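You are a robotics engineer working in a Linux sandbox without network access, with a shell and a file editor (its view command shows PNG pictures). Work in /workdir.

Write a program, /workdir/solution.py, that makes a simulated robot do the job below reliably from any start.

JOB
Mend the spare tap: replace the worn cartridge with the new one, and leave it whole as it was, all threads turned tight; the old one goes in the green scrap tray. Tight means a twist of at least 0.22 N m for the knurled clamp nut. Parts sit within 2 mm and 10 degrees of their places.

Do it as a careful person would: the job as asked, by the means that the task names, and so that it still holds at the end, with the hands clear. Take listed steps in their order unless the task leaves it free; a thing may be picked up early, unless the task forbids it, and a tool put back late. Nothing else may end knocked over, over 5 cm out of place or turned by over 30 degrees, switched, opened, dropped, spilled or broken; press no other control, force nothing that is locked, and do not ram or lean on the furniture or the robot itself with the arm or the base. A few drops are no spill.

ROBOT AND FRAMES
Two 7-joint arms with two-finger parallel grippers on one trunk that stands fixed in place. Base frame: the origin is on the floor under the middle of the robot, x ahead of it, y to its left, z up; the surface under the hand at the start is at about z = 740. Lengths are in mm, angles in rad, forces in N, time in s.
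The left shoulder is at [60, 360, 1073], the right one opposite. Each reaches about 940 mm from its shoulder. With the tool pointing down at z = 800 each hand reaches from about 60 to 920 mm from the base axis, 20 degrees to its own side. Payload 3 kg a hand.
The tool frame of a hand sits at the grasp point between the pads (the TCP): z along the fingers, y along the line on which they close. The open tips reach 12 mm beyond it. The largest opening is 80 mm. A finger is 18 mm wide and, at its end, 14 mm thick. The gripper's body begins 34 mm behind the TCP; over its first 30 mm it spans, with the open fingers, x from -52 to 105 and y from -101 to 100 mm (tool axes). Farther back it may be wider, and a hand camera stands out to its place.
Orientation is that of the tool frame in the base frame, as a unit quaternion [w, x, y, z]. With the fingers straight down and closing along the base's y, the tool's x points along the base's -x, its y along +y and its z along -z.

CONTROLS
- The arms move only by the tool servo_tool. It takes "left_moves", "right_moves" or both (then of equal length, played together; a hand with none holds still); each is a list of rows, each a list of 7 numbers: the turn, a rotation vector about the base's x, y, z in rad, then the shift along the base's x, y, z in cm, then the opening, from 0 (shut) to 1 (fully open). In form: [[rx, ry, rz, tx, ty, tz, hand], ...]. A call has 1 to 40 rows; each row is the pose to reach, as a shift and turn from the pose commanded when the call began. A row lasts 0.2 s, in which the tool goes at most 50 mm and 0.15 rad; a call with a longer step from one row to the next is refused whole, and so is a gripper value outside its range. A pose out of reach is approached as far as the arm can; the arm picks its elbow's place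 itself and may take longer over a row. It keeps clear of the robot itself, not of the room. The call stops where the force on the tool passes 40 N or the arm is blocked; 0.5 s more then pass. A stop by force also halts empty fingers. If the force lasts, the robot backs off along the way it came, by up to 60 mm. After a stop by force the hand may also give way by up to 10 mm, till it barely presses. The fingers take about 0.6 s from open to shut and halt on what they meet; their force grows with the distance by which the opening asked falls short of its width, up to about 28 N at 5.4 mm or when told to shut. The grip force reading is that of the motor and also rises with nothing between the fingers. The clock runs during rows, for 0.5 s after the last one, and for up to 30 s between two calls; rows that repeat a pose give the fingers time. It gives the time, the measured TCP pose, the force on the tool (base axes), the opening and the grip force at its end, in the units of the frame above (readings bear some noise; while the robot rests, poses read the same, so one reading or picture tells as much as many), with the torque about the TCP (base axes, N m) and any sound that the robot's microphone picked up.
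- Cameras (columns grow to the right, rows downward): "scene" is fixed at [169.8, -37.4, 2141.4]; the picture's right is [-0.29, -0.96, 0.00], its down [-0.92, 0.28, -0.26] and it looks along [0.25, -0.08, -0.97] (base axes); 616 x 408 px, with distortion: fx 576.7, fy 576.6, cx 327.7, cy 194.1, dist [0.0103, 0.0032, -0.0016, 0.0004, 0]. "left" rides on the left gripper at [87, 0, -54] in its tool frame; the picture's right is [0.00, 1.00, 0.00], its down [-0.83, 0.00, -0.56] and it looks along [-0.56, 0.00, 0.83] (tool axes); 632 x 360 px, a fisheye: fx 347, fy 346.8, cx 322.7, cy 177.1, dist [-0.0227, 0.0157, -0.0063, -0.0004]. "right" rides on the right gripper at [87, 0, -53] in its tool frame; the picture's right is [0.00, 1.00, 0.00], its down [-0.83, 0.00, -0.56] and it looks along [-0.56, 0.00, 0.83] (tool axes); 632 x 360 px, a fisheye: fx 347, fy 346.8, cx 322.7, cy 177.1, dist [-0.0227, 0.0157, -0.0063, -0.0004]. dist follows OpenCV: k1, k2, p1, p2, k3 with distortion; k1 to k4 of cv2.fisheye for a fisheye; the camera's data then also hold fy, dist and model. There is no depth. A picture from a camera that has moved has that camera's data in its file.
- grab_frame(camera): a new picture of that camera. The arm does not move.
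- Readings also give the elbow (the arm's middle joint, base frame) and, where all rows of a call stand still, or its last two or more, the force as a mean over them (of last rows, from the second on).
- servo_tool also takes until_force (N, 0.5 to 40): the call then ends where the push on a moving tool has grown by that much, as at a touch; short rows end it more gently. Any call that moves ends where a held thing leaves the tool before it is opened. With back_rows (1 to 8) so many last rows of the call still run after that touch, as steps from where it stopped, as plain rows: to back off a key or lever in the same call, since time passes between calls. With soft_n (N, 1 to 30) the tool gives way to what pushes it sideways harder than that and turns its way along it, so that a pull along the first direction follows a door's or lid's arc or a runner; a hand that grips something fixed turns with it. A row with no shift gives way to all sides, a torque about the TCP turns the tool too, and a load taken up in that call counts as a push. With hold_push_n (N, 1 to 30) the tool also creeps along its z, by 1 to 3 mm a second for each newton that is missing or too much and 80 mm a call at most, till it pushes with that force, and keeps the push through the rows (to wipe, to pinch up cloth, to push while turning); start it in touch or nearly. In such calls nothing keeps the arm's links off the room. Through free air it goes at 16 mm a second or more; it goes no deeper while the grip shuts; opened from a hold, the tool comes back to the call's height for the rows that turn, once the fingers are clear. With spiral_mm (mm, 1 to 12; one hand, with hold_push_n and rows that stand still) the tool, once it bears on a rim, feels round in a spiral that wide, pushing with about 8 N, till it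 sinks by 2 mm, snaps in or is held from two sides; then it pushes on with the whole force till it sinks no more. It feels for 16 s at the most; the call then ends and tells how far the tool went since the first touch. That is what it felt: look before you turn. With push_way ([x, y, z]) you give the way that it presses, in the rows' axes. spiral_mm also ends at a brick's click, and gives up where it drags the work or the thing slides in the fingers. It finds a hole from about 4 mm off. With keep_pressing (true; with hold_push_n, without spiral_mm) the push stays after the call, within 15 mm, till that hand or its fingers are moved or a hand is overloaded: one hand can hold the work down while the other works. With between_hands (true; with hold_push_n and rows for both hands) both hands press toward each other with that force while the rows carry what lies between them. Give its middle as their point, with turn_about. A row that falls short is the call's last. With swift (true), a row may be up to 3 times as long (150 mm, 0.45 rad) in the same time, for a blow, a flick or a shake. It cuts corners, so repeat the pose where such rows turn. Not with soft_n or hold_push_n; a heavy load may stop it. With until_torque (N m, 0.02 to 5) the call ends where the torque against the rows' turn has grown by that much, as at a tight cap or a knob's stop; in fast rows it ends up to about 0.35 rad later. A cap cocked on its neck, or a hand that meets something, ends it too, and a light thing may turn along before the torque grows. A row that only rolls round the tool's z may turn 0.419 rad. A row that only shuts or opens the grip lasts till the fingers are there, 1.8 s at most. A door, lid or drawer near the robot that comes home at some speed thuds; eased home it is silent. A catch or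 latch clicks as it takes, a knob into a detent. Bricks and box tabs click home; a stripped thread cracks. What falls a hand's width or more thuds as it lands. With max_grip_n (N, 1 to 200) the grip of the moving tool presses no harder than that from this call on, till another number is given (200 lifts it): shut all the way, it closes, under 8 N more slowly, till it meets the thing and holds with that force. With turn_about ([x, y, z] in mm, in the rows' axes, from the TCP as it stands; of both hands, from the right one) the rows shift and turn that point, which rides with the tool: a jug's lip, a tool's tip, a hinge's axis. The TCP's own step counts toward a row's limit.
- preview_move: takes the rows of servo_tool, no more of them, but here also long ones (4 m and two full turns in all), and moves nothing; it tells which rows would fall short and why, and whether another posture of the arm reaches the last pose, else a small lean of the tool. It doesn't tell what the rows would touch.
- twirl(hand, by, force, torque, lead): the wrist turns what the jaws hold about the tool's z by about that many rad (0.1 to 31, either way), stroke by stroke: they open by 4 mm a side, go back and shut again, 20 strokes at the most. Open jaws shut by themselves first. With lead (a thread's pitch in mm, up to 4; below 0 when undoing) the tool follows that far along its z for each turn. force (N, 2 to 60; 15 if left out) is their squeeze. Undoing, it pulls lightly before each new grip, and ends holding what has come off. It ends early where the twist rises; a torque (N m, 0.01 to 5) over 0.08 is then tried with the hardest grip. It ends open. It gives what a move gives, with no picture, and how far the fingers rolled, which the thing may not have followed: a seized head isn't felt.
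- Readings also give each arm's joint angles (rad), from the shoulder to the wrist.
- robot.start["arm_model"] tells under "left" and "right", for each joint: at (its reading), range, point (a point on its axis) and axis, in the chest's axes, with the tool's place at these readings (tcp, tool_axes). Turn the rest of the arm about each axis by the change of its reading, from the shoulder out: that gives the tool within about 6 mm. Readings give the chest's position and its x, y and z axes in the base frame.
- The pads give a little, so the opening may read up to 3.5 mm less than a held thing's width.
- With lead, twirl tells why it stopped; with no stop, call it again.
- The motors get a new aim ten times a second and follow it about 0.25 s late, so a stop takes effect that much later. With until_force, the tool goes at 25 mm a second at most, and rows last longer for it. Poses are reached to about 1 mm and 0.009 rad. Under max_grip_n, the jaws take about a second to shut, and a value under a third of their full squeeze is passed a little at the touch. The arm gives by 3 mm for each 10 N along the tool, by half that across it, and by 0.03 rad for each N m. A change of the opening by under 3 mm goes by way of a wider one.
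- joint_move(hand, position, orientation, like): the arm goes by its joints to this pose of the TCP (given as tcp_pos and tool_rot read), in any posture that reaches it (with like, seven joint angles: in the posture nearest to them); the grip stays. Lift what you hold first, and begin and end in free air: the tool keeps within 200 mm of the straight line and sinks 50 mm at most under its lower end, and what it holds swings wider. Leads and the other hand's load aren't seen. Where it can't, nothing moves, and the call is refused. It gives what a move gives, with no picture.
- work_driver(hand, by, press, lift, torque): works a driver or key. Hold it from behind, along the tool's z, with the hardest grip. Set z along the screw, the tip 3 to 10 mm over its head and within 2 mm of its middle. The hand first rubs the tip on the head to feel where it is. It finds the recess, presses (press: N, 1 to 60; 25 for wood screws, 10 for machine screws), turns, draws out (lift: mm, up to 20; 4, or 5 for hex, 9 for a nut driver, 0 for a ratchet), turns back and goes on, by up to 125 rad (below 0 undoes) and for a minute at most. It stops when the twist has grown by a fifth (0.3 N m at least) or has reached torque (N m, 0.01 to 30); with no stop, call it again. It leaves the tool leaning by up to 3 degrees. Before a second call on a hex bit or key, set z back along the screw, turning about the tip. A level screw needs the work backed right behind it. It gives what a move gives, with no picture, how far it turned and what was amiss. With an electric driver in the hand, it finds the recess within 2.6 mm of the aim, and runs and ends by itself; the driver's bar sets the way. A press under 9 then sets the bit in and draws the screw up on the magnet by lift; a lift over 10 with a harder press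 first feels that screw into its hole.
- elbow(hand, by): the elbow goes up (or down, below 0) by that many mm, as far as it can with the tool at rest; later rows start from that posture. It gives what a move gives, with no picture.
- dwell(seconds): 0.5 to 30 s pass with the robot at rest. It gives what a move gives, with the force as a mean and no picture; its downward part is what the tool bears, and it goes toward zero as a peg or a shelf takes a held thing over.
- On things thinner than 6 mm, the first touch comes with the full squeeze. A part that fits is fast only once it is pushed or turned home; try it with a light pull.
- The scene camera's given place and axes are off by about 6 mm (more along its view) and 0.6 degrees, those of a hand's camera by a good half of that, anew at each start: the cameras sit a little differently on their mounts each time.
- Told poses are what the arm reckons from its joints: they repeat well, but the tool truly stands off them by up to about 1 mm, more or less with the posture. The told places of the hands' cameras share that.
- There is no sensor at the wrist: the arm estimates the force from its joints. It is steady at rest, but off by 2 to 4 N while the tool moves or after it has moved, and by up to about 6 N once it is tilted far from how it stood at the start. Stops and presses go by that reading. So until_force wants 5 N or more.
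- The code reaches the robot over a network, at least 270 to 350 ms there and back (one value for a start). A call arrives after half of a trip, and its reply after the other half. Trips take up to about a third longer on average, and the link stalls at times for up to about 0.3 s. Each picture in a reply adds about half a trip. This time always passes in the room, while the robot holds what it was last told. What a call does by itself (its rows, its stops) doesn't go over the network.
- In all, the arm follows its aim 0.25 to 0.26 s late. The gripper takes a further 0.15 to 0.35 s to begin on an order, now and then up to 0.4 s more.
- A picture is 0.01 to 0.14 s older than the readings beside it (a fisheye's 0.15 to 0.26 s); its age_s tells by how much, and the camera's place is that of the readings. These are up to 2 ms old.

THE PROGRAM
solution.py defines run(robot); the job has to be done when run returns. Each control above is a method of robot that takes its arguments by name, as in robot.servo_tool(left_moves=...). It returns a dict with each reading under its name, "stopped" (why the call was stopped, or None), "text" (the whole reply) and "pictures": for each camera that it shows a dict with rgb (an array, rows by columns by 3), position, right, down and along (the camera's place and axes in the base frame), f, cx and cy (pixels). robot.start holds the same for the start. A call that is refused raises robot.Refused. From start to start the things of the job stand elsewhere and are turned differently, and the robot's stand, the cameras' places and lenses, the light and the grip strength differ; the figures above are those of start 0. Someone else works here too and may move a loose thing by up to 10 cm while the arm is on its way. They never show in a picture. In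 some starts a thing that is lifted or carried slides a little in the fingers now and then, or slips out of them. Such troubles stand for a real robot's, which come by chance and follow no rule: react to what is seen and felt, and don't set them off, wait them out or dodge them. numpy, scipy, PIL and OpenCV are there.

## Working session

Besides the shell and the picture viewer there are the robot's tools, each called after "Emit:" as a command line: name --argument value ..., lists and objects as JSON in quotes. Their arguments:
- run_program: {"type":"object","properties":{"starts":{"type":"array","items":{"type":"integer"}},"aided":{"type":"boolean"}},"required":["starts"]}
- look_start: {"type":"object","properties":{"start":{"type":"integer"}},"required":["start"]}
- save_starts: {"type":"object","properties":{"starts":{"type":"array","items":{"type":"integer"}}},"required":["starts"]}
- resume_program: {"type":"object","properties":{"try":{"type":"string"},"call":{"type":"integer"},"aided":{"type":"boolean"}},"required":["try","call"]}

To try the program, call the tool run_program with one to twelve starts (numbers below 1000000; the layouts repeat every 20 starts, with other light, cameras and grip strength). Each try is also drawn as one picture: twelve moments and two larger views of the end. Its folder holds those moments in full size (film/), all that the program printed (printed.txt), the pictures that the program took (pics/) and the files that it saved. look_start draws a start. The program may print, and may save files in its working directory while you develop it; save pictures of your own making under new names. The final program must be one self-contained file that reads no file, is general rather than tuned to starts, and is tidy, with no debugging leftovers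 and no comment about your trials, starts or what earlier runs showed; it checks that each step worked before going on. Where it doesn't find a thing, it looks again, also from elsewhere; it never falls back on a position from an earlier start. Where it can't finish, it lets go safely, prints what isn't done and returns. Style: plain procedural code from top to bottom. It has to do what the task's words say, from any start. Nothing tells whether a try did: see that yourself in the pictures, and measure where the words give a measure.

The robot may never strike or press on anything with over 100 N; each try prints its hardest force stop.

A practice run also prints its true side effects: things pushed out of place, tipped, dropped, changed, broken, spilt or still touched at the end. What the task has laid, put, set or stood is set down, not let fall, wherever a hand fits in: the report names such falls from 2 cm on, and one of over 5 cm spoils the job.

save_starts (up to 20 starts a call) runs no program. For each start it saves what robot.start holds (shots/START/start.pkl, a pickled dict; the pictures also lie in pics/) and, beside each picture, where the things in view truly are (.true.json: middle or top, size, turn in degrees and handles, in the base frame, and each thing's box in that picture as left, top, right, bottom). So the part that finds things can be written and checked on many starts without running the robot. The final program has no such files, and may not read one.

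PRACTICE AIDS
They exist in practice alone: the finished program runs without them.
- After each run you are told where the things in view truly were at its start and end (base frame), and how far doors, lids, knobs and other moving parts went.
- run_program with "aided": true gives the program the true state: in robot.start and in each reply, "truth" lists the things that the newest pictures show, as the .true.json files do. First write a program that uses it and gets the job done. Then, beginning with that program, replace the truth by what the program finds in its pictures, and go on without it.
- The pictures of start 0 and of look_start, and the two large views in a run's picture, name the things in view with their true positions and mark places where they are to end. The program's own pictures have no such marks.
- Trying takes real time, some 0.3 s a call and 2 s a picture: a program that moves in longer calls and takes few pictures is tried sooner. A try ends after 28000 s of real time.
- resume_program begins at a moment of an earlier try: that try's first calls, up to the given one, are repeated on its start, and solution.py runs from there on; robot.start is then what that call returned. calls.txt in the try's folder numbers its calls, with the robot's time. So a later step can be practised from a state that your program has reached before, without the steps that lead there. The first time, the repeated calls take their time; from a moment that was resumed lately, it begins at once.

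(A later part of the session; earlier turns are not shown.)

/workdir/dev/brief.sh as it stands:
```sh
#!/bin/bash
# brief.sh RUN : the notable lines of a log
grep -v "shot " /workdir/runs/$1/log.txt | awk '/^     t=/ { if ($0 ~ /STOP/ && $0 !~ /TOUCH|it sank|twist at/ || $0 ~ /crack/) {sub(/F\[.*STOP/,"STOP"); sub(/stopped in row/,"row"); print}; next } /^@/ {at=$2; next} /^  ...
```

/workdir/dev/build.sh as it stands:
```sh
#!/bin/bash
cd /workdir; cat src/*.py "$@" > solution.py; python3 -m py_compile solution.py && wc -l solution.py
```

Emit:
run_program --starts '[48,49,50,51,52,53,54,55]' --aided true

```text
start 48: the program ran to its end; ended at 566 s after 293 calls; force stops 0; side effects: none; picture: runs/038_start48/film.png
truly, at the start (base frame, mm): new cartridge middle [559.0, 41.0, 779.0], turned -13.0 degrees; spare tap lever middle [426.0, -187.0, 902.0], turned -90.0 degrees; brass dome middle [460.0, -187.0, 869.0], turned -90.0 degrees; green scrap tray top [415.0, -22.0, 744.0], turned -90.0 degrees; blue jet middle [425.0, 158.0, 757.0], turned -90.0 degrees; blue jet middle [385.0, 158.0, 757.0], turned -90.0 degrees; green scrap tray middle [415.0, -22.0, 754.0], turned -90.0 degrees; white jet middle [425.0, 203.0, 757.0], turned -90.0 degrees; white jet middle [385.0, 203.0, 757.0], turned -90.0 degrees; knurled hub nut middle [515.0, 128.0, 749.0], turned -90.0 degrees; jet holder middle [405.0, 203.0, 747.0], turned -90.0 degrees; white jet middle [425.0, 248.0, 757.0], turned -90.0 degrees; white jet middle [385.0, 248.0, 757.0], turned -90.0 degrees; salt strainer middle [515.0, 198.0, 756.0], turned -90.0 degrees; salt cap middle [605.0, 178.0, 756.0], turned -90.0 degrees; spare tap body middle [460.0, -225.0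, 808.0], turned -90.0 degrees
truly, at the end (base frame, mm): new cartridge middle [460.0, -187.0, 868.0], turned 90.0 degrees; spare tap lever middle [426.0, -187.0, 902.0], turned -90.0 degrees; brass dome middle [460.0, -187.0, 869.0], turned -90.0 degrees; worn cartridge middle [417.0, -23.0, 783.0], turned -60.0 degrees; green scrap tray top [415.0, -22.0, 744.0], turned -90.0 degrees; green scrap tray middle [415.0, -22.0, 754.0], turned -90.0 degrees; spare tap body middle [460.0, -225.0, 808.0], turned -90.0 degrees; blue jet middle [425.0, 158.0, 757.0], turned -90.0 degrees; blue jet middle [385.0, 158.0, 757.0], turned -90.0 degrees; knurled hub nut middle [515.0, 128.0, 749.0], turned -90.0 degrees; tap leaflet middle [675.0, -239.0, 888.0], turned -79.0 degrees; white jet middle [425.0, 203.0, 757.0], turned -90.0 degrees; white jet middle [385.0, 203.0, 757.0], turned -90.0 degrees; jet holder middle [405.0, 203.0, 747.0], turned -90.0 degrees; salt strainer middle [515.0, 198.0, 756.0], turned -90.0 degrees; salt cap middle [605.0, 178.0, 756.0], turned -90.0 degrees
old: it slipped out of the fingers
The clamp nut holds a twist of 0.28 N m.
The tap is mended.

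start 49: the program ran to its end; ended at 539 s after 267 calls; force stops 0; side effects: none; picture: runs/038_start49/film.png
truly, at the start (base frame, mm): new cartridge middle [618.0, -60.0, 779.0], turned 76.0 degrees; spare tap lever middle [526.0, -187.0, 902.0], turned -90.0 degrees; brass dome middle [560.0, -187.0, 869.0], turned -90.0 degrees; green scrap tray top [515.0, -22.0, 744.0], turned -90.0 degrees; salt cap middle [705.0, 178.0, 756.0], turned -90.0 degrees; knurled hub nut middle [615.0, 128.0, 749.0], turned -90.0 degrees; salt strainer middle [615.0, 198.0, 756.0], turned -90.0 degrees; pump cover middle [705.0, 273.0, 757.0], turned -90.0 degrees; blue jet middle [525.0, 158.0, 757.0], turned -90.0 degrees; white jet middle [525.0, 203.0, 757.0], turned -90.0 degrees; pump impeller middle [615.0, 278.0, 754.0], turned -90.0 degrees; white jet middle [525.0, 248.0, 757.0], turned -90.0 degrees; blue jet middle [485.0, 158.0, 757.0], turned -90.0 degrees; spare tap body middle [560.0, -225.0, 808.0], turned -90.0 degrees; white jet middle [485.0, 203.0, 757.0], turned -90.0 degrees; jet holder middle [505.0, 203.0, 747.0], turned -90.0 degrees
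truly, at the end (base frame, mm): new cartridge middle [560.0, -186.0, 868.0], turned 91.0 degrees; spare tap lever middle [527.0, -187.0, 902.0], turned -89.0 degrees; brass dome middle [560.0, -187.0, 869.0], turned -90.0 degrees; worn cartridge middle [513.0, -22.0, 783.0], turned -60.0 degrees; green scrap tray top [515.0, -22.0, 744.0], turned -90.0 degrees; green scrap tray middle [515.0, -22.0, 754.0], turned -90.0 degrees; spare tap body middle [560.0, -225.0, 808.0], turned -90.0 degrees; blue jet middle [525.0, 158.0, 757.0], turned -90.0 degrees; blue jet middle [485.0, 158.0, 757.0], turned -90.0 degrees; knurled hub nut middle [615.0, 128.0, 749.0], turned -90.0 degrees; white jet middle [525.0, 203.0, 757.0], turned -90.0 degrees; white jet middle [485.0, 203.0, 757.0], turned -90.0 degrees; jet holder middle [505.0, 203.0, 747.0], turned -90.0 degrees; salt strainer middle [615.0, 198.0, 756.0], turned -90.0 degrees; tap leaflet middle [778.0, -309.0, 888.0], turned -83.0 degrees; white jet middle [525.0, 248.0, 757.0], turned -90.0 degrees
The clamp nut holds a twist of 0.52 N m.
The tap is mended.

start 50: the program ran to its end; ended at 554 s after 264 calls; force stops 0; side effects: none; picture: runs/038_start50/film.png
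truly, at the start (base frame, mm): new cartridge middle [602.0, -148.0, 779.0], turned 116.0 degrees; spare tap lever middle [426.0, -187.0, 902.0], turned -90.0 degrees; brass dome middle [460.0, -187.0, 869.0], turned -90.0 degrees; green scrap tray top [437.0, -18.0, 744.0], turned 2.0 degrees; green scrap tray middle [437.0, -18.0, 754.0], turned 2.0 degrees; blue jet middle [425.0, 158.0, 757.0], turned -90.0 degrees; blue jet middle [385.0, 158.0, 757.0], turned -90.0 degrees; knurled hub nut middle [515.0, 128.0, 749.0], turned -90.0 degrees; white jet middle [425.0, 203.0, 757.0], turned -90.0 degrees; white jet middle [385.0, 203.0, 757.0], turned -90.0 degrees; jet holder middle [405.0, 203.0, 747.0], turned -90.0 degrees; spare tap body middle [460.0, -225.0, 808.0], turned -90.0 degrees; salt strainer middle [515.0, 198.0, 756.0], turned -90.0 degrees; white jet middle [425.0, 248.0, 757.0], turned -90.0 degrees; white jet middle [385.0, 248.0, 757.0], turned -90.0 degrees; salt cap middle [605.0, 178.0, 756.0], turned -90.0 degrees
truly, at the end (base frame, mm): new cartridge middle [460.0, -187.0, 868.0], turned 91.0 degrees; spare tap lever middle [426.0, -187.0, 902.0], turned -89.0 degrees; brass dome middle [460.0, -186.0, 869.0], turned -90.0 degrees; worn cartridge middle [438.0, -18.0, 783.0], turned -60.0 degrees; green scrap tray top [437.0, -18.0, 744.0], turned 2.0 degrees; green scrap tray middle [437.0, -18.0, 754.0], turned 2.0 degrees; spare tap body middle [460.0, -225.0, 808.0], turned -90.0 degrees; blue jet middle [425.0, 158.0, 757.0], turned -90.0 degrees; knurled hub nut middle [515.0, 128.0, 749.0], turned -90.0 degrees; blue jet middle [385.0, 158.0, 757.0], turned -90.0 degrees; tap leaflet middle [729.0, -211.0, 888.0], turned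 -87.0 degrees; white jet middle [425.0, 203.0, 757.0], turned -90.0 degrees; white jet middle [385.0, 203.0, 757.0], turned -90.0 degrees; jet holder middle [405.0, 203.0, 747.0], turned -90.0 degrees; salt strainer middle [515.0, 198.0, 756.0], turned -90.0 degrees; salt cap middle [605.0, 178.0, 756.0], turned -90.0 degrees
The clamp nut holds a twist of 0.46 N m.
The tap is mended.

start 51: the program ran to its end; ended at 502 s after 266 calls; force stops 0; side effects: none; picture: runs/038_start51/film.png
truly, at the start (base frame, mm): new cartridge middle [663.0, -28.0, 779.0], turned 104.0 degrees; spare tap lever middle [526.0, -187.0, 902.0], turned -90.0 degrees; brass dome middle [560.0, -187.0, 869.0], turned -90.0 degrees; green scrap tray top [515.0, -22.0, 744.0], turned -90.0 degrees; blue jet middle [525.0, 158.0, 757.0], turned -90.0 degrees; blue jet middle [485.0, 158.0, 757.0], turned -90.0 degrees; white jet middle [525.0, 203.0, 757.0], turned -90.0 degrees; white jet middle [485.0, 203.0, 757.0], turned -90.0 degrees; knurled hub nut middle [615.0, 128.0, 749.0], turned -90.0 degrees; jet holder middle [505.0, 203.0, 747.0], turned -90.0 degrees; green scrap tray middle [515.0, -22.0, 754.0], turned -90.0 degrees; white jet middle [525.0, 248.0, 757.0], turned -90.0 degrees; salt strainer middle [615.0, 198.0, 756.0], turned -90.0 degrees; white jet middle [485.0, 248.0, 757.0], turned -90.0 degrees; salt cap middle [705.0, 178.0, 756.0], turned -90.0 degrees; pump impeller middle [615.0, 278.0, 754.0], turned -90.0 degrees
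truly, at the end (base frame, mm): new cartridge middle [560.0, -187.0, 868.0], turned 90.0 degrees; spare tap lever middle [527.0, -187.0, 902.0], turned -90.0 degrees; brass dome middle [560.0, -187.0, 869.0], turned -90.0 degrees; worn cartridge middle [513.0, -23.0, 783.0], turned -60.0 degrees; green scrap tray top [515.0, -22.0, 744.0], turned -90.0 degrees; green scrap tray middle [515.0, -22.0, 754.0], turned -90.0 degrees; spare tap body middle [560.0, -225.0, 808.0], turned -90.0 degrees; blue jet middle [525.0, 158.0, 757.0], turned -90.0 degrees; blue jet middle [485.0, 158.0, 757.0], turned -90.0 degrees; knurled hub nut middle [615.0, 128.0, 749.0], turned -90.0 degrees; white jet middle [525.0, 203.0, 757.0], turned -90.0 degrees; white jet middle [485.0, 203.0, 757.0], turned -90.0 degrees; tap leaflet middle [831.0, -194.0, 888.0], turned -90.0 degrees; jet holder middle [505.0, 203.0, 747.0], turned -90.0 degrees; salt strainer middle [615.0, 198.0, 756.0], turned -90.0 degrees; salt cap middle [705.0, 178.0, 756.0], turned -90.0 degrees
The clamp nut holds a twist of 0.34 N m.
The tap is mended.

start 52: the program ran to its end; ended at 528 s after 263 calls; force stops 0; side effects: none; picture: runs/038_start52/film.png
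truly, at the start (base frame, mm): new cartridge middle [649.0, -181.0, 779.0], turned -128.0 degrees; spare tap lever middle [476.0, -187.0, 902.0], turned -90.0 degrees; brass dome middle [510.0, -187.0, 869.0], turned -90.0 degrees; green scrap tray top [465.0, -22.0, 744.0], turned -90.0 degrees; blue jet middle [475.0, 158.0, 757.0], turned -90.0 degrees; green scrap tray middle [465.0, -22.0, 754.0], turned -90.0 degrees; knurled hub nut middle [565.0, 128.0, 749.0], turned -90.0 degrees; blue jet middle [435.0, 158.0, 757.0], turned -90.0 degrees; white jet middle [475.0, 203.0, 757.0], turned -90.0 degrees; white jet middle [435.0, 203.0, 757.0], turned -90.0 degrees; salt strainer middle [565.0, 198.0, 756.0], turned -90.0 degrees; salt cap middle [655.0, 178.0, 756.0], turned -90.0 degrees; jet holder middle [455.0, 203.0, 747.0], turned -90.0 degrees; spare tap body middle [510.0, -225.0, 808.0], turned -90.0 degrees; white jet middle [475.0, 248.0, 757.0], turned -90.0 degrees; white jet middle [435.0, 248.0, 757.0], turned -90.0 degrees
truly, at the end (base frame, mm): new cartridge middle [510.0, -186.0, 868.0], turned -90.0 degrees; spare tap lever middle [476.0, -187.0, 902.0], turned -90.0 degrees; brass dome middle [510.0, -186.0, 869.0], turned -90.0 degrees; worn cartridge middle [465.0, -22.0, 783.0], turned -60.0 degrees; green scrap tray top [465.0, -22.0, 744.0], turned -90.0 degrees; green scrap tray middle [465.0, -22.0, 754.0], turned -90.0 degrees; spare tap body middle [510.0, -225.0, 808.0], turned -90.0 degrees; blue jet middle [475.0, 158.0, 757.0], turned -90.0 degrees; blue jet middle [435.0, 158.0, 757.0], turned -90.0 degrees; knurled hub nut middle [565.0, 128.0, 749.0], turned -90.0 degrees; white jet middle [475.0, 203.0, 757.0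], turned -90.0 degrees; white jet middle [435.0, 203.0, 757.0], turned -90.0 degrees; jet holder middle [455.0, 203.0, 747.0], turned -90.0 degrees; salt strainer middle [565.0, 198.0, 756.0], turned -90.0 degrees; salt cap middle [655.0, 178.0, 756.0], turned -90.0 degrees; white jet middle [475.0, 248.0, 757.0], turned -90.0 degrees
The clamp nut holds a twist of 0.37 N m.
The tap is mended.

start 53: the program ran to its end; ended at 528 s after 266 calls; force stops 0; side effects: none; picture: runs/038_start53/film.png
truly, at the start (base frame, mm): new cartridge middle [695.0, 30.0, 779.0], turned -115.0 degrees; spare tap lever middle [526.0, -187.0, 902.0], turned -90.0 degrees; brass dome middle [560.0, -187.0, 869.0], turned -90.0 degrees; green scrap tray top [515.0, -22.0, 744.0], turned -90.0 degrees; blue jet middle [485.0, 158.0, 757.0], turned -90.0 degrees; green scrap tray middle [515.0, -22.0, 754.0], turned -90.0 degrees; blue jet middle [525.0, 158.0, 757.0], turned -90.0 degrees; white jet middle [485.0, 203.0, 757.0], turned -90.0 degrees; white jet middle [525.0, 203.0, 757.0], turned -90.0 degrees; jet holder middle [505.0, 203.0, 747.0], turned -90.0 degrees; white jet middle [485.0, 248.0, 757.0], turned -90.0 degrees; white jet middle [525.0, 248.0, 757.0], turned -90.0 degrees; knurled hub nut middle [615.0, 128.0, 749.0], turned -90.0 degrees; spare tap body middle [560.0, -225.0, 808.0], turned -90.0 degrees; salt strainer middle [615.0, 198.0, 756.0], turned -90.0 degrees
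truly, at the end (base frame, mm): new cartridge middle [560.0, -187.0, 868.0], turned -88.0 degrees; spare tap lever middle [526.0, -188.0, 902.0], turned -88.0 degrees; brass dome middle [560.0, -186.0, 869.0], turned -90.0 degrees; worn cartridge middle [513.0, -21.0, 783.0], turned -60.0 degrees; green scrap tray top [515.0, -22.0, 744.0], turned -90.0 degrees; green scrap tray middle [515.0, -22.0, 754.0], turned -90.0 degrees; spare tap body middle [560.0, -225.0, 808.0], turned -90.0 degrees; blue jet middle [525.0, 158.0, 757.0], turned -90.0 degrees; blue jet middle [485.0, 158.0, 757.0], turned -90.0 degrees; knurled hub nut middle [615.0, 128.0, 749.0], turned -90.0 degrees; tap leaflet middle [813.0, -161.0, 888.0], turned -90.0 degrees; white jet middle [525.0, 203.0, 757.0], turned -90.0 degrees; white jet middle [485.0, 203.0, 757.0], turned -90.0 degrees; jet holder middle [505.0, 203.0, 747.0], turned -90.0 degrees; salt strainer middle [615.0, 198.0, 756.0], turned -90.0 degrees; white jet middle [525.0, 248.0, 757.0], turned -90.0 degrees
The clamp nut holds a twist of 0.24 N m.
The tap is mended.

start 54: the program ran to its end; ended at 520 s after 266 calls; force stops 0; side effects: none; picture: runs/038_start54/film.png
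truly, at the start (base frame, mm): new cartridge middle [589.0, 31.0, 779.0], turned 37.0 degrees; spare tap lever middle [476.0, -187.0, 902.0], turned -90.0 degrees; brass dome middle [510.0, -187.0, 869.0], turned -90.0 degrees; green scrap tray top [465.0, -22.0, 744.0], turned -90.0 degrees; tap leaflet middle [718.0, -266.0, 888.0], turned -80.0 degrees; spare tap body middle [510.0, -225.0, 808.0], turned -90.0 degrees; blue jet middle [435.0, 158.0, 757.0], turned -90.0 degrees; blue jet middle [475.0, 158.0, 757.0], turned -90.0 degrees; green scrap tray middle [465.0, -22.0, 754.0], turned -90.0 degrees; white jet middle [435.0, 203.0, 757.0], turned -90.0 degrees; white jet middle [475.0, 203.0, 757.0], turned -90.0 degrees; jet holder middle [455.0, 203.0, 747.0], turned -90.0 degrees; white jet middle [435.0, 248.0, 757.0], turned -90.0 degrees; white jet middle [475.0, 248.0, 757.0], turned -90.0 degrees
truly, at the end (base frame, mm): new cartridge middle [510.0, -187.0, 868.0], turned 90.0 degrees; spare tap lever middle [476.0, -187.0, 902.0], turned -90.0 degrees; brass dome middle [510.0, -187.0, 869.0], turned -89.0 degrees; worn cartridge middle [464.0, -22.0, 783.0], turned -60.0 degrees; green scrap tray top [465.0, -22.0, 744.0], turned -90.0 degrees; green scrap tray middle [465.0, -22.0, 754.0], turned -90.0 degrees; spare tap body middle [510.0, -225.0, 808.0], turned -90.0 degrees; blue jet middle [475.0, 158.0, 757.0], turned -90.0 degrees; blue jet middle [435.0, 158.0, 757.0], turned -90.0 degrees; knurled hub nut middle [565.0, 128.0, 749.0], turned -90.0 degrees; tap leaflet middle [718.0, -266.0, 888.0], turned -80.0 degrees; white jet middle [475.0, 203.0, 757.0], turned -90.0 degrees; white jet middle [435.0, 203.0, 757.0], turned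 -90.0 degrees; jet holder middle [455.0, 203.0, 747.0], turned -90.0 degrees; salt strainer middle [565.0, 198.0, 756.0], turned -90.0 degrees; salt cap middle [655.0, 178.0, 756.0], turned -90.0 degrees
The clamp nut holds a twist of 0.33 N m.
The tap is mended.

start 55: the program ran to its end; ended at 554 s after 268 calls; force stops 0; side effects: none; picture: runs/038_start55/film.png
truly, at the start (base frame, mm): new cartridge middle [505.0, -156.0, 779.0], turned -176.0 degrees; spare tap lever middle [576.0, -187.0, 902.0], turned -90.0 degrees; brass dome middle [610.0, -187.0, 869.0], turned -90.0 degrees; green scrap tray top [692.0, -25.0, 744.0], turned -28.0 degrees; blue jet middle [575.0, 158.0, 757.0], turned -90.0 degrees; knurled hub nut middle [665.0, 128.0, 749.0], turned -90.0 degrees; green scrap tray middle [692.0, -25.0, 754.0], turned -28.0 degrees; spare tap body middle [610.0, -225.0, 808.0], turned -90.0 degrees; blue jet middle [535.0, 158.0, 757.0], turned -90.0 degrees; white jet middle [575.0, 203.0, 757.0], turned -90.0 degrees; salt strainer middle [665.0, 198.0, 756.0], turned -90.0 degrees; white jet middle [535.0, 203.0, 757.0], turned -90.0 degrees; salt cap middle [755.0, 178.0, 756.0], turned -90.0 degrees; jet holder middle [555.0, 203.0, 747.0], turned -90.0 degrees; white jet middle [575.0, 248.0, 757.0], turned -90.0 degrees; white jet middle [535.0, 248.0, 757.0], turned -90.0 degrees
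truly, at the end (base frame, mm): new cartridge middle [610.0, -186.0, 868.0], turned -90.0 degrees; spare tap lever middle [576.0, -186.0, 902.0], turned -90.0 degrees; brass dome middle [610.0, -186.0, 869.0], turned -90.0 degrees; worn cartridge middle [688.0, -26.0, 783.0], turned -60.0 degrees; green scrap tray top [692.0, -25.0, 744.0], turned -28.0 degrees; tap leaflet middle [849.0, -219.0, 888.0], turned -92.0 degrees; green scrap tray middle [692.0, -25.0, 754.0], turned -28.0 degrees; spare tap body middle [610.0, -225.0, 808.0], turned -90.0 degrees; knurled hub nut middle [665.0, 128.0, 749.0], turned -90.0 degrees; blue jet middle [575.0, 158.0, 757.0], turned -90.0 degrees; salt cap middle [755.0, 178.0, 756.0], turned -90.0 degrees; blue jet middle [535.0, 158.0, 757.0], turned -90.0 degrees; salt strainer middle [665.0, 198.0, 756.0], turned -90.0 degrees; white jet middle [575.0, 203.0, 757.0], turned -90.0 degrees; white jet middle [535.0, 203.0, 757.0], turned -90.0 degrees; jet holder middle [555.0, 203.0, 747.0], turned -90.0 degrees
The clamp nut holds a twist of 0.45 N m.
The tap is mended.
```

```bash
cd /workdir; dev/build.sh
```

```text
1763 solution.py
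```

```bash
cd /workdir; for s in 48 49 50 51 52 53 54 55; do echo "== $s: strokes $(awk '/^# unscrew/{f=1} /^# set_down nut/{f=0} f&&/TOUCH/{n++} END{print n}' runs/038_start$s/log.txt) nut $(grep 'check_seat nut' runs/038_start$s/log.txt | grep -o 'TRUE.*' | grep -o 'yaw [-0-9]*' | tr '\n' ' ')"; dev/brief.sh 038_start$s 150; done
```

```text
== 48: strokes 6 nut yaw -52 yaw -69 
 t=233 [ 459.7 -186.8 933.8] y0 t0 STOP row 10: the held thing left the tool 
 !! pick old it slipped out of the fingers (@118)
 examine old 0.44 q=0.44 c=[ 459.9 -186.9 866.7] yaw 0.7 tilt 0.7 TRUE old(c=[460, -186, 868] yaw -90 tilt 0) 5.4s
 examine nut 0.65 q=0.65 c=[499.5 80.5 751.9] yaw -0 tilt 0.6 TRUE nut(c=[499, 81, 753] yaw -53 tilt 0) 1s
 confirm nut False q=0.65 c=[499.5 80.5 751.9] yaw 0 tilt 0.6 TRUE nut(c=[499, 81, 753] yaw -53 tilt 0) 1.1s
== 49: strokes 6 nut yaw -71 yaw -91 
 check_grasp lever False q=0.38 c=[656.6 14.1 793.6] yaw 10 tilt 5.6 TRUE lever(c=[656, 14, 796] yaw -79 tilt 0) 
== 50: strokes 6 nut yaw -86 yaw -105 
== 51: strokes 6 nut yaw -71 yaw -89 
== 52: strokes 6 nut yaw -102 yaw -121 
== 53: strokes 6 nut yaw -101 yaw -118 
== 54: strokes 6 nut yaw -102 yaw -121 
== 55: strokes 6 nut yaw 151 yaw 132 
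```

```bash
cd /workdir; dev/build.sh; grep -c "dev hooks" solution.py; md5sum solution.py; cp solution.py dev/solution_039.py; rm -rf dev/src_v6; cp -r src dev/src_v6
```

```text
1763 solution.py
0
3756fe91b2c77b276080d483e5de41bb  solution.py
```

Emit:
run_program --starts '[205,206,207,208,209,210,211,216,217,218]' --aided false

```text
start 205: the program ran to its end; ended at 584 s after 293 calls; force stops 0; side effects: none; picture: runs/039_start205/film.png
truly, at the start (base frame, mm): new cartridge middle [520.0, -38.0, 779.0], turned 151.0 degrees; spare tap lever middle [426.0, -187.0, 902.0], turned -90.0 degrees; brass dome middle [460.0, -187.0, 869.0], turned -90.0 degrees; green scrap tray top [415.0, -22.0, 744.0], turned -90.0 degrees; spare tap body middle [460.0, -225.0, 808.0], turned -90.0 degrees; tap leaflet middle [669.0, -189.0, 888.0], turned -87.0 degrees; green scrap tray middle [415.0, -22.0, 754.0], turned -90.0 degrees; blue jet middle [385.0, 158.0, 757.0], turned -90.0 degrees; blue jet middle [425.0, 158.0, 757.0], turned -90.0 degrees; white jet middle [385.0, 203.0, 757.0], turned -90.0 degrees; white jet middle [425.0, 203.0, 757.0], turned -90.0 degrees; jet holder middle [405.0, 203.0, 747.0], turned -90.0 degrees; knurled hub nut middle [515.0, 128.0, 749.0], turned -90.0 degrees; white jet middle [385.0, 248.0, 757.0], turned -90.0 degrees; white jet middle [425.0, 248.0, 757.0], turned -90.0 degrees; salt strainer middle [515.0, 198.0, 756.0], turned -90.0 degrees
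truly, at the end (base frame, mm): new cartridge middle [459.0, -186.0, 868.0], turned -90.0 degrees; spare tap lever middle [426.0, -186.0, 902.0], turned -90.0 degrees; brass dome middle [460.0, -186.0, 869.0], turned -91.0 degrees; worn cartridge middle [415.0, -23.0, 783.0], turned -60.0 degrees; green scrap tray top [415.0, -22.0, 744.0], turned -90.0 degrees; green scrap tray middle [415.0, -22.0, 754.0], turned -90.0 degrees; spare tap body middle [460.0, -225.0, 808.0], turned -90.0 degrees; tap leaflet middle [669.0, -189.0, 888.0], turned -87.0 degrees; blue jet middle [425.0, 158.0, 757.0], turned -90.0 degrees; blue jet middle [385.0, 158.0, 757.0], turned -90.0 degrees; knurled hub nut middle [515.0, 128.0, 749.0], turned -90.0 degrees; white jet middle [425.0, 203.0, 757.0], turned -90.0 degrees; white jet middle [385.0, 203.0, 757.0], turned -90.0 degrees; jet holder middle [405.0, 203.0, 747.0], turned -90.0 degrees; salt strainer middle [515.0, 198.0, 756.0], turned -90.0 degrees; salt cap middle [605.0, 178.0, 756.0], turned -90.0 degrees
The clamp nut holds a twist of 0.43 N m.
The tap is mended.

start 206: the program ran to its end; ended at 656 s after 340 calls; force stops 0; side effects: none; picture: runs/039_start206/film.png
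truly, at the start (base frame, mm): new cartridge middle [693.0, -38.0, 779.0], turned -121.0 degrees; spare tap lever middle [526.0, -187.0, 902.0], turned -90.0 degrees; brass dome middle [560.0, -187.0, 869.0], turned -90.0 degrees; green scrap tray top [515.0, -22.0, 744.0], turned -90.0 degrees; spare tap body middle [560.0, -225.0, 808.0], turned -90.0 degrees
truly, at the end (base frame, mm): new cartridge middle [559.0, -186.0, 868.0], turned -90.0 degrees; spare tap lever middle [525.0, -187.0, 902.0], turned -90.0 degrees; brass dome middle [559.0, -186.0, 869.0], turned -90.0 degrees; worn cartridge middle [514.0, -22.0, 783.0], turned -60.0 degrees; green scrap tray top [515.0, -22.0, 744.0], turned -90.0 degrees; green scrap tray middle [515.0, -22.0, 754.0], turned -90.0 degrees; spare tap body middle [559.0, -225.0, 808.0], turned -90.0 degrees; blue jet middle [525.0, 158.0, 757.0], turned -90.0 degrees; blue jet middle [485.0, 158.0, 757.0], turned -90.0 degrees; knurled hub nut middle [615.0, 128.0, 749.0], turned -90.0 degrees; white jet middle [525.0, 203.0, 757.0], turned -90.0 degrees; white jet middle [485.0, 203.0, 757.0], turned -90.0 degrees; jet holder middle [505.0, 203.0, 747.0], turned -90.0 degrees; tap leaflet middle [764.0, -295.0, 888.0], turned -78.0 degrees; salt strainer middle [615.0, 198.0, 756.0], turned -90.0 degrees; salt cap middle [705.0, 178.0, 756.0], turned -90.0 degrees
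new: it slipped out of the fingers
The clamp nut holds a twist of 0.31 N m.
The tap is mended.

start 207: the program ran to its end; ended at 564 s after 281 calls; force stops 0; side effects: none; picture: runs/039_start207/film.png
truly, at the start (base frame, mm): new cartridge middle [411.0, -82.0, 779.0], turned 1.0 degrees; spare tap lever middle [476.0, -187.0, 902.0], turned -90.0 degrees; brass dome middle [510.0, -187.0, 869.0], turned -90.0 degrees; green scrap tray top [555.0, 39.0, 744.0], turned -179.0 degrees; blue jet middle [475.0, 158.0, 757.0], turned -90.0 degrees; blue jet middle [435.0, 158.0, 757.0], turned -90.0 degrees; white jet middle [475.0, 203.0, 757.0], turned -90.0 degrees; knurled hub nut middle [565.0, 128.0, 749.0], turned -90.0 degrees; white jet middle [435.0, 203.0, 757.0], turned -90.0 degrees; green scrap tray middle [555.0, 39.0, 754.0], turned -179.0 degrees; salt strainer middle [565.0, 198.0, 756.0], turned -90.0 degrees; white jet middle [475.0, 248.0, 757.0], turned -90.0 degrees; jet holder middle [455.0, 203.0, 747.0], turned -90.0 degrees; spare tap body middle [510.0, -225.0, 808.0], turned -90.0 degrees; white jet middle [435.0, 248.0, 757.0], turned -90.0 degrees; salt cap middle [655.0, 178.0, 756.0], turned -90.0 degrees
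truly, at the end (base frame, mm): new cartridge middle [510.0, -187.0, 868.0], turned -88.0 degrees; spare tap lever middle [477.0, -187.0, 902.0], turned -88.0 degrees; brass dome middle [510.0, -187.0, 869.0], turned 95.0 degrees; worn cartridge middle [552.0, 38.0, 783.0], turned -60.0 degrees; green scrap tray top [555.0, 39.0, 744.0], turned -179.0 degrees; tap leaflet middle [725.0, -103.0, 888.0], turned -101.0 degrees; green scrap tray middle [555.0, 39.0, 754.0], turned -179.0 degrees; knurled hub nut middle [565.0, 128.0, 749.0], turned -90.0 degrees; blue jet middle [475.0, 158.0, 757.0], turned -90.0 degrees; blue jet middle [435.0, 158.0, 757.0], turned -90.0 degrees; salt cap middle [655.0, 178.0, 756.0], turned -90.0 degrees; salt strainer middle [565.0, 198.0, 756.0], turned -90.0 degrees; white jet middle [475.0, 203.0, 757.0], turned -90.0 degrees; spare tap body middle [510.0, -225.0, 808.0], turned -90.0 degrees; white jet middle [435.0, 203.0, 757.0], turned -90.0 degrees; jet holder middle [455.0, 203.0, 747.0], turned -90.0 degrees
The clamp nut holds a twist of 0.22 N m.
The tap is mended.

start 208: the program ran to its end; ended at 736 s after 353 calls; force stops 0; side effects: none; picture: runs/039_start208/film.png
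truly, at the start (base frame, mm): new cartridge middle [559.0, 41.0, 779.0], turned -13.0 degrees; spare tap lever middle [426.0, -187.0, 902.0], turned -90.0 degrees; brass dome middle [460.0, -187.0, 869.0], turned -90.0 degrees; green scrap tray top [415.0, -22.0, 744.0], turned -90.0 degrees; spare tap body middle [460.0, -225.0, 808.0], turned -90.0 degrees; salt cap middle [605.0, 178.0, 756.0], turned -90.0 degrees; knurled hub nut middle [515.0, 128.0, 749.0], turned -90.0 degrees; tap leaflet middle [675.0, -239.0, 888.0], turned -79.0 degrees; salt strainer middle [515.0, 198.0, 756.0], turned -90.0 degrees; green scrap tray middle [415.0, -22.0, 754.0], turned -90.0 degrees; blue jet middle [425.0, 158.0, 757.0], turned -90.0 degrees; pump cover middle [605.0, 273.0, 757.0], turned -90.0 degrees; white jet middle [425.0, 203.0, 757.0], turned -90.0 degrees; blue jet middle [385.0, 158.0, 757.0], turned -90.0 degrees; pump impeller middle [515.0, 278.0, 754.0], turned -90.0 degrees; jet holder middle [405.0, 203.0, 747.0], turned -90.0 degrees
truly, at the end (base frame, mm): new cartridge middle [460.0, -187.0, 868.0], turned 90.0 degrees; spare tap lever middle [427.0, -187.0, 902.0], turned -90.0 degrees; brass dome middle [460.0, -187.0, 869.0], turned -87.0 degrees; worn cartridge middle [417.0, -23.0, 783.0], turned -60.0 degrees; green scrap tray top [415.0, -22.0, 744.0], turned -90.0 degrees; green scrap tray middle [415.0, -22.0, 754.0], turned -90.0 degrees; spare tap body middle [460.0, -225.0, 808.0], turned -90.0 degrees; blue jet middle [425.0, 158.0, 757.0], turned -90.0 degrees; blue jet middle [385.0, 158.0, 757.0], turned -90.0 degrees; knurled hub nut middle [515.0, 128.0, 749.0], turned -90.0 degrees; tap leaflet middle [675.0, -239.0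, 888.0], turned -79.0 degrees; white jet middle [425.0, 203.0, 757.0], turned -90.0 degrees; white jet middle [385.0, 203.0, 757.0], turned -90.0 degrees; jet holder middle [405.0, 203.0, 747.0], turned -90.0 degrees; salt strainer middle [515.0, 198.0, 756.0], turned -90.0 degrees; salt cap middle [605.0, 178.0, 756.0], turned -90.0 degrees
The clamp nut holds a twist of 0.47 N m.
dome: it slipped out of the fingers
dome: it stays 3 mm short of its seat
dome: it slid in the fingers
lever: it slipped out of the fingers
The tap is mended.

start 209: the program ran to its end; ended at 605 s after 300 calls; force stops 0; side effects: none; picture: runs/039_start209/film.png
truly, at the start (base frame, mm): new cartridge middle [618.0, -60.0, 779.0], turned 76.0 degrees; spare tap lever middle [526.0, -187.0, 902.0], turned -90.0 degrees; brass dome middle [560.0, -187.0, 869.0], turned -90.0 degrees; green scrap tray top [515.0, -22.0, 744.0], turned -90.0 degrees; spare tap body middle [560.0, -225.0, 808.0], turned -90.0 degrees; salt cap middle [705.0, 178.0, 756.0], turned -90.0 degrees; knurled hub nut middle [615.0, 128.0, 749.0], turned -90.0 degrees; salt strainer middle [615.0, 198.0, 756.0], turned -90.0 degrees; tap leaflet middle [778.0, -309.0, 888.0], turned -83.0 degrees; blue jet middle [525.0, 158.0, 757.0], turned -90.0 degrees; pump cover middle [705.0, 273.0, 757.0], turned -90.0 degrees; white jet middle [525.0, 203.0, 757.0], turned -90.0 degrees; blue jet middle [485.0, 158.0, 757.0], turned -90.0 degrees
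truly, at the end (base frame, mm): new cartridge middle [560.0, -187.0, 868.0], turned 91.0 degrees; spare tap lever middle [526.0, -188.0, 902.0], turned -89.0 degrees; brass dome middle [560.0, -187.0, 869.0], turned -70.0 degrees; worn cartridge middle [514.0, -22.0, 783.0], turned -60.0 degrees; green scrap tray top [515.0, -22.0, 744.0], turned -90.0 degrees; green scrap tray middle [515.0, -22.0, 754.0], turned -90.0 degrees; spare tap body middle [560.0, -225.0, 808.0], turned -90.0 degrees; blue jet middle [525.0, 158.0, 757.0], turned -90.0 degrees; blue jet middle [485.0, 158.0, 757.0], turned -90.0 degrees; knurled hub nut middle [615.0, 128.0, 749.0], turned -90.0 degrees; white jet middle [525.0, 203.0, 757.0], turned -90.0 degrees; white jet middle [485.0, 203.0, 757.0], turned -90.0 degrees; jet holder middle [505.0, 203.0, 747.0], turned -90.0 degrees; salt strainer middle [615.0, 198.0, 756.0], turned -90.0 degrees; tap leaflet middle [778.0, -309.0, 888.0], turned -83.0 degrees; white jet middle [525.0, 248.0, 757.0], turned -90.0 degrees
The clamp nut holds a twist of 0.34 N m.
The tap is mended.

start 210: the program ran to its end; ended at 873 s after 438 calls; force stops 0; side effects: none; picture: runs/039_start210/film.png
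truly, at the start (base frame, mm): new cartridge middle [602.0, -148.0, 779.0], turned 116.0 degrees; spare tap lever middle [426.0, -187.0, 902.0], turned -90.0 degrees; brass dome middle [460.0, -187.0, 869.0], turned -90.0 degrees; green scrap tray top [437.0, -18.0, 744.0], turned 2.0 degrees; spare tap body middle [460.0, -225.0, 808.0], turned -90.0 degrees; tap leaflet middle [729.0, -211.0, 888.0], turned -87.0 degrees; blue jet middle [385.0, 158.0, 757.0], turned -90.0 degrees; green scrap tray middle [437.0, -18.0, 754.0], turned 2.0 degrees; blue jet middle [425.0, 158.0, 757.0], turned -90.0 degrees
truly, at the end (base frame, mm): new cartridge middle [460.0, -186.0, 868.0], turned 90.0 degrees; spare tap lever middle [426.0, -186.0, 902.0], turned -90.0 degrees; brass dome middle [460.0, -187.0, 869.0], turned -90.0 degrees; worn cartridge middle [437.0, -19.0, 783.0], turned -60.0 degrees; green scrap tray top [437.0, -18.0, 744.0], turned 2.0 degrees; green scrap tray middle [437.0, -18.0, 754.0], turned 2.0 degrees; spare tap body middle [460.0, -225.0, 808.0], turned -90.0 degrees; blue jet middle [425.0, 158.0, 757.0], turned -90.0 degrees; knurled hub nut middle [515.0, 128.0, 749.0], turned -90.0 degrees; blue jet middle [385.0, 158.0, 757.0], turned -90.0 degrees; tap leaflet middle [729.0, -211.0, 888.0], turned -87.0 degrees; white jet middle [425.0, 203.0, 757.0], turned -90.0 degrees; white jet middle [385.0, 203.0, 757.0], turned -90.0 degrees; jet holder middle [405.0, 203.0, 747.0], turned -90.0 degrees; salt strainer middle [515.0, 198.0, 756.0], turned -90.0 degrees; salt cap middle [605.0, 178.0, 756.0], turned -90.0 degrees
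nut: it slipped out of the fingers
nut: the arm did not get through
The clamp nut holds a twist of 0.47 N m.
The tap is mended.

start 211: the program ran to its end; ended at 534 s after 266 calls; force stops 0; side effects: none; picture: runs/039_start211/film.png
truly, at the start (base frame, mm): new cartridge middle [663.0, -28.0, 779.0], turned 104.0 degrees; spare tap lever middle [526.0, -187.0, 902.0], turned -90.0 degrees; brass dome middle [560.0, -187.0, 869.0], turned -90.0 degrees; green scrap tray top [515.0, -22.0, 744.0], turned -90.0 degrees; blue jet middle [485.0, 158.0, 757.0], turned -90.0 degrees; blue jet middle [525.0, 158.0, 757.0], turned -90.0 degrees; white jet middle [485.0, 203.0, 757.0], turned -90.0 degrees; green scrap tray middle [515.0, -22.0, 754.0], turned -90.0 degrees; white jet middle [525.0, 203.0, 757.0], turned -90.0 degrees; jet holder middle [505.0, 203.0, 747.0], turned -90.0 degrees; white jet middle [485.0, 248.0, 757.0], turned -90.0 degrees; white jet middle [525.0, 248.0, 757.0], turned -90.0 degrees; spare tap body middle [560.0, -225.0, 808.0], turned -90.0 degrees; knurled hub nut middle [615.0, 128.0, 749.0], turned -90.0 degrees; salt strainer middle [615.0, 198.0, 756.0], turned -90.0 degrees; tap leaflet middle [831.0, -194.0, 888.0], turned -90.0 degrees
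truly, at the end (base frame, mm): new cartridge middle [559.0, -186.0, 868.0], turned 91.0 degrees; spare tap lever middle [526.0, -186.0, 902.0], turned -89.0 degrees; brass dome middle [559.0, -186.0, 869.0], turned -90.0 degrees; worn cartridge middle [515.0, -22.0, 783.0], turned -60.0 degrees; green scrap tray top [515.0, -22.0, 744.0], turned -90.0 degrees; green scrap tray middle [515.0, -22.0, 754.0], turned -90.0 degrees; spare tap body middle [559.0, -224.0, 808.0], turned -90.0 degrees; blue jet middle [525.0, 158.0, 757.0], turned -90.0 degrees; blue jet middle [485.0, 158.0, 757.0], turned -90.0 degrees; knurled hub nut middle [615.0, 128.0, 749.0], turned -90.0 degrees; white jet middle [525.0, 203.0, 757.0], turned -90.0 degrees; white jet middle [485.0, 203.0, 757.0], turned -90.0 degrees; tap leaflet middle [831.0, -194.0, 888.0], turned -90.0 degrees; jet holder middle [505.0, 203.0, 747.0], turned -90.0 degrees; salt strainer middle [615.0, 198.0, 756.0], turned -90.0 degrees; salt cap middle [705.0, 178.0, 756.0], turned -90.0 degrees
The clamp nut holds a twist of 0.28 N m.
The tap is mended.

start 216: the program ran to its end; ended at 1733 s after 815 calls; force stops 0; side effects: none; picture: runs/039_start216/film.png
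truly, at the start (base frame, mm): new cartridge middle [634.0, -100.0, 779.0], turned 77.0 degrees; spare tap lever middle [476.0, -287.0, 902.0], turned -90.0 degrees; brass dome middle [510.0, -287.0, 869.0], turned -90.0 degrees; green scrap tray top [465.0, -122.0, 744.0], turned -90.0 degrees; blue jet middle [475.0, 58.0, 757.0], turned -90.0 degrees; blue jet middle [435.0, 58.0, 757.0], turned -90.0 degrees; white jet middle [475.0, 103.0, 757.0], turned -90.0 degrees; knurled hub nut middle [565.0, 28.0, 749.0], turned -90.0 degrees; white jet middle [435.0, 103.0, 757.0], turned -90.0 degrees; green scrap tray middle [465.0, -122.0, 754.0], turned -90.0 degrees; jet holder middle [455.0, 103.0, 747.0], turned -90.0 degrees; salt strainer middle [565.0, 98.0, 756.0], turned -90.0 degrees; white jet middle [475.0, 148.0, 757.0], turned -90.0 degrees; white jet middle [435.0, 148.0, 757.0], turned -90.0 degrees; salt cap middle [655.0, 78.0, 756.0], turned -90.0 degrees; spare tap body middle [510.0, -325.0, 808.0], turned -90.0 degrees
truly, at the end (base frame, mm): new cartridge middle [510.0, -287.0, 868.0], turned 90.0 degrees; spare tap lever middle [446.0, -468.0, 751.0], turned -21.0 degrees; brass dome middle [510.0, -287.0, 869.0], turned -102.0 degrees; worn cartridge middle [466.0, -123.0, 783.0], turned -60.0 degrees; green scrap tray top [465.0, -122.0, 744.0], turned -90.0 degrees; spare tap body middle [510.0, -325.0, 808.0], turned -90.0 degrees; tap leaflet middle [732.0, -354.0, 888.0], turned -104.0 degrees
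The clamp nut holds a twist of 0.43 N m.
dome: it slipped out of the fingers
lever: it slipped out of the fingers
lever: it slid in the fingers
lever: it slipped out of the fingers
lever: it slid in the fingers
Could not put back the lever: it did not work in many tries.
Not done: put back the lever; see that the worn cartridge is still in the tray

start 217: the program ran to its end; ended at 532 s after 264 calls; force stops 0; side effects: none; picture: runs/039_start217/film.png
truly, at the start (base frame, mm): new cartridge middle [598.0, -86.0, 779.0], turned -100.0 degrees; spare tap lever middle [426.0, -187.0, 902.0], turned -90.0 degrees; brass dome middle [460.0, -187.0, 869.0], turned -90.0 degrees; green scrap tray top [415.0, -22.0, 744.0], turned -90.0 degrees; salt cap middle [605.0, 178.0, 756.0], turned -90.0 degrees; knurled hub nut middle [515.0, 128.0, 749.0], turned -90.0 degrees; salt strainer middle [515.0, 198.0, 756.0], turned -90.0 degrees; pump cover middle [605.0, 273.0, 757.0], turned -90.0 degrees; blue jet middle [425.0, 158.0, 757.0], turned -90.0 degrees; spare tap body middle [460.0, -225.0, 808.0], turned -90.0 degrees; white jet middle [425.0, 203.0, 757.0], turned -90.0 degrees; blue jet middle [385.0, 158.0, 757.0], turned -90.0 degrees; pump impeller middle [515.0, 278.0, 754.0], turned -90.0 degrees; white jet middle [425.0, 248.0, 757.0], turned -90.0 degrees; green scrap tray middle [415.0, -22.0, 754.0], turned -90.0 degrees; white jet middle [385.0, 203.0, 757.0], turned -90.0 degrees
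truly, at the end (base frame, mm): new cartridge middle [460.0, -186.0, 868.0], turned -91.0 degrees; spare tap lever middle [427.0, -186.0, 902.0], turned -91.0 degrees; brass dome middle [460.0, -187.0, 869.0], turned -90.0 degrees; worn cartridge middle [416.0, -22.0, 783.0], turned -60.0 degrees; green scrap tray top [415.0, -22.0, 744.0], turned -90.0 degrees; green scrap tray middle [415.0, -22.0, 754.0], turned -90.0 degrees; spare tap body middle [460.0, -225.0, 808.0], turned -90.0 degrees; blue jet middle [425.0, 158.0, 757.0], turned -90.0 degrees; blue jet middle [385.0, 158.0, 757.0], turned -90.0 degrees; knurled hub nut middle [515.0, 128.0, 749.0], turned -90.0 degrees; white jet middle [425.0, 203.0, 757.0], turned -90.0 degrees; white jet middle [385.0, 203.0, 757.0], turned -90.0 degrees; tap leaflet middle [710.0, -226.0, 888.0], turned -89.0 degrees; jet holder middle [405.0, 203.0, 747.0], turned -90.0 degrees; salt strainer middle [515.0, 198.0, 756.0], turned -90.0 degrees; salt cap middle [605.0, 178.0, 756.0], turned -90.0 degrees
The clamp nut holds a twist of 0.43 N m.
The tap is mended.

start 218: the program ran to its end; ended at 527 s after 264 calls; force stops 0; side effects: none; picture: runs/039_start218/film.png
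truly, at the start (base frame, mm): new cartridge middle [577.0, 7.0, 779.0], turned -108.0 degrees; spare tap lever middle [426.0, -187.0, 902.0], turned -90.0 degrees; brass dome middle [460.0, -187.0, 869.0], turned -90.0 degrees; green scrap tray top [449.0, 9.0, 744.0], turned 70.0 degrees; tap leaflet middle [652.0, -273.0, 888.0], turned -101.0 degrees; spare tap body middle [460.0, -225.0, 808.0], turned -90.0 degrees; salt cap middle [605.0, 178.0, 756.0], turned -90.0 degrees; knurled hub nut middle [515.0, 128.0, 749.0], turned -90.0 degrees; salt strainer middle [515.0, 198.0, 756.0], turned -90.0 degrees; blue jet middle [425.0, 158.0, 757.0], turned -90.0 degrees; white jet middle [425.0, 203.0, 757.0], turned -90.0 degrees; green scrap tray middle [449.0, 9.0, 754.0], turned 70.0 degrees; pump cover middle [605.0, 273.0, 757.0], turned -90.0 degrees; blue jet middle [385.0, 158.0, 757.0], turned -90.0 degrees
truly, at the end (base frame, mm): new cartridge middle [460.0, -186.0, 868.0], turned -91.0 degrees; spare tap lever middle [427.0, -186.0, 902.0], turned -91.0 degrees; brass dome middle [460.0, -186.0, 869.0], turned -90.0 degrees; worn cartridge middle [450.0, 9.0, 783.0], turned -60.0 degrees; green scrap tray top [449.0, 9.0, 744.0], turned 70.0 degrees; green scrap tray middle [449.0, 9.0, 754.0], turned 70.0 degrees; spare tap body middle [460.0, -225.0, 808.0], turned -90.0 degrees; blue jet middle [425.0, 158.0, 757.0], turned -90.0 degrees; knurled hub nut middle [515.0, 128.0, 749.0], turned -90.0 degrees; blue jet middle [385.0, 158.0, 757.0], turned -90.0 degrees; white jet middle [425.0, 203.0, 757.0], turned -90.0 degrees; white jet middle [385.0, 203.0, 757.0], turned -90.0 degrees; tap leaflet middle [652.0, -273.0, 888.0], turned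 -101.0 degrees; salt strainer middle [515.0, 198.0, 756.0], turned -90.0 degrees; jet holder middle [405.0, 203.0, 747.0], turned -90.0 degrees; salt cap middle [605.0, 178.0, 756.0], turned -90.0 degrees
The clamp nut holds a twist of 0.35 N m.
The tap is mended.
```

```bash
cd /workdir; md5sum solution.py; wc -l runs/039_start216/calls.txt; ls runs/039_start216/pics/*right.png | wc -l; ls runs/039_start216/pics/*right.png | xargs -n1 basename | cut -d_ -f1 | tr '\n' ' '
```

```text
3756fe91b2c77b276080d483e5de41bb  solution.py
815 runs/039_start216/calls.txt
153
000 004 006 009 011 014 016 020 025 029 036 041 046 050 056 060 112 116 122 125 130 133 139 142 147 150 156 159 164 167 175 179 183 186 193 196 201 204 213 266 270 278 281 284 288 291 299 303 313 315 318 323 328 335 337 341 345 361 369 372 375 379 387 394 397 400 405 413 420 423 432 436 449 456 460 463 468 473 480 483 487 491 496 503 507 511 515 522 529 532 537 541 546 553 556 563 567 574 581 590 595 599 603 610 618 621 624 628 636 643 645 649 653 658 665 668 671 675 682 689 691 694 698 705 714 718 724 733 737 747 751 760 771 775 779 783 790 797 804 807 812 816 825 833 835 840 844 852 859 862 865 869 875 
```

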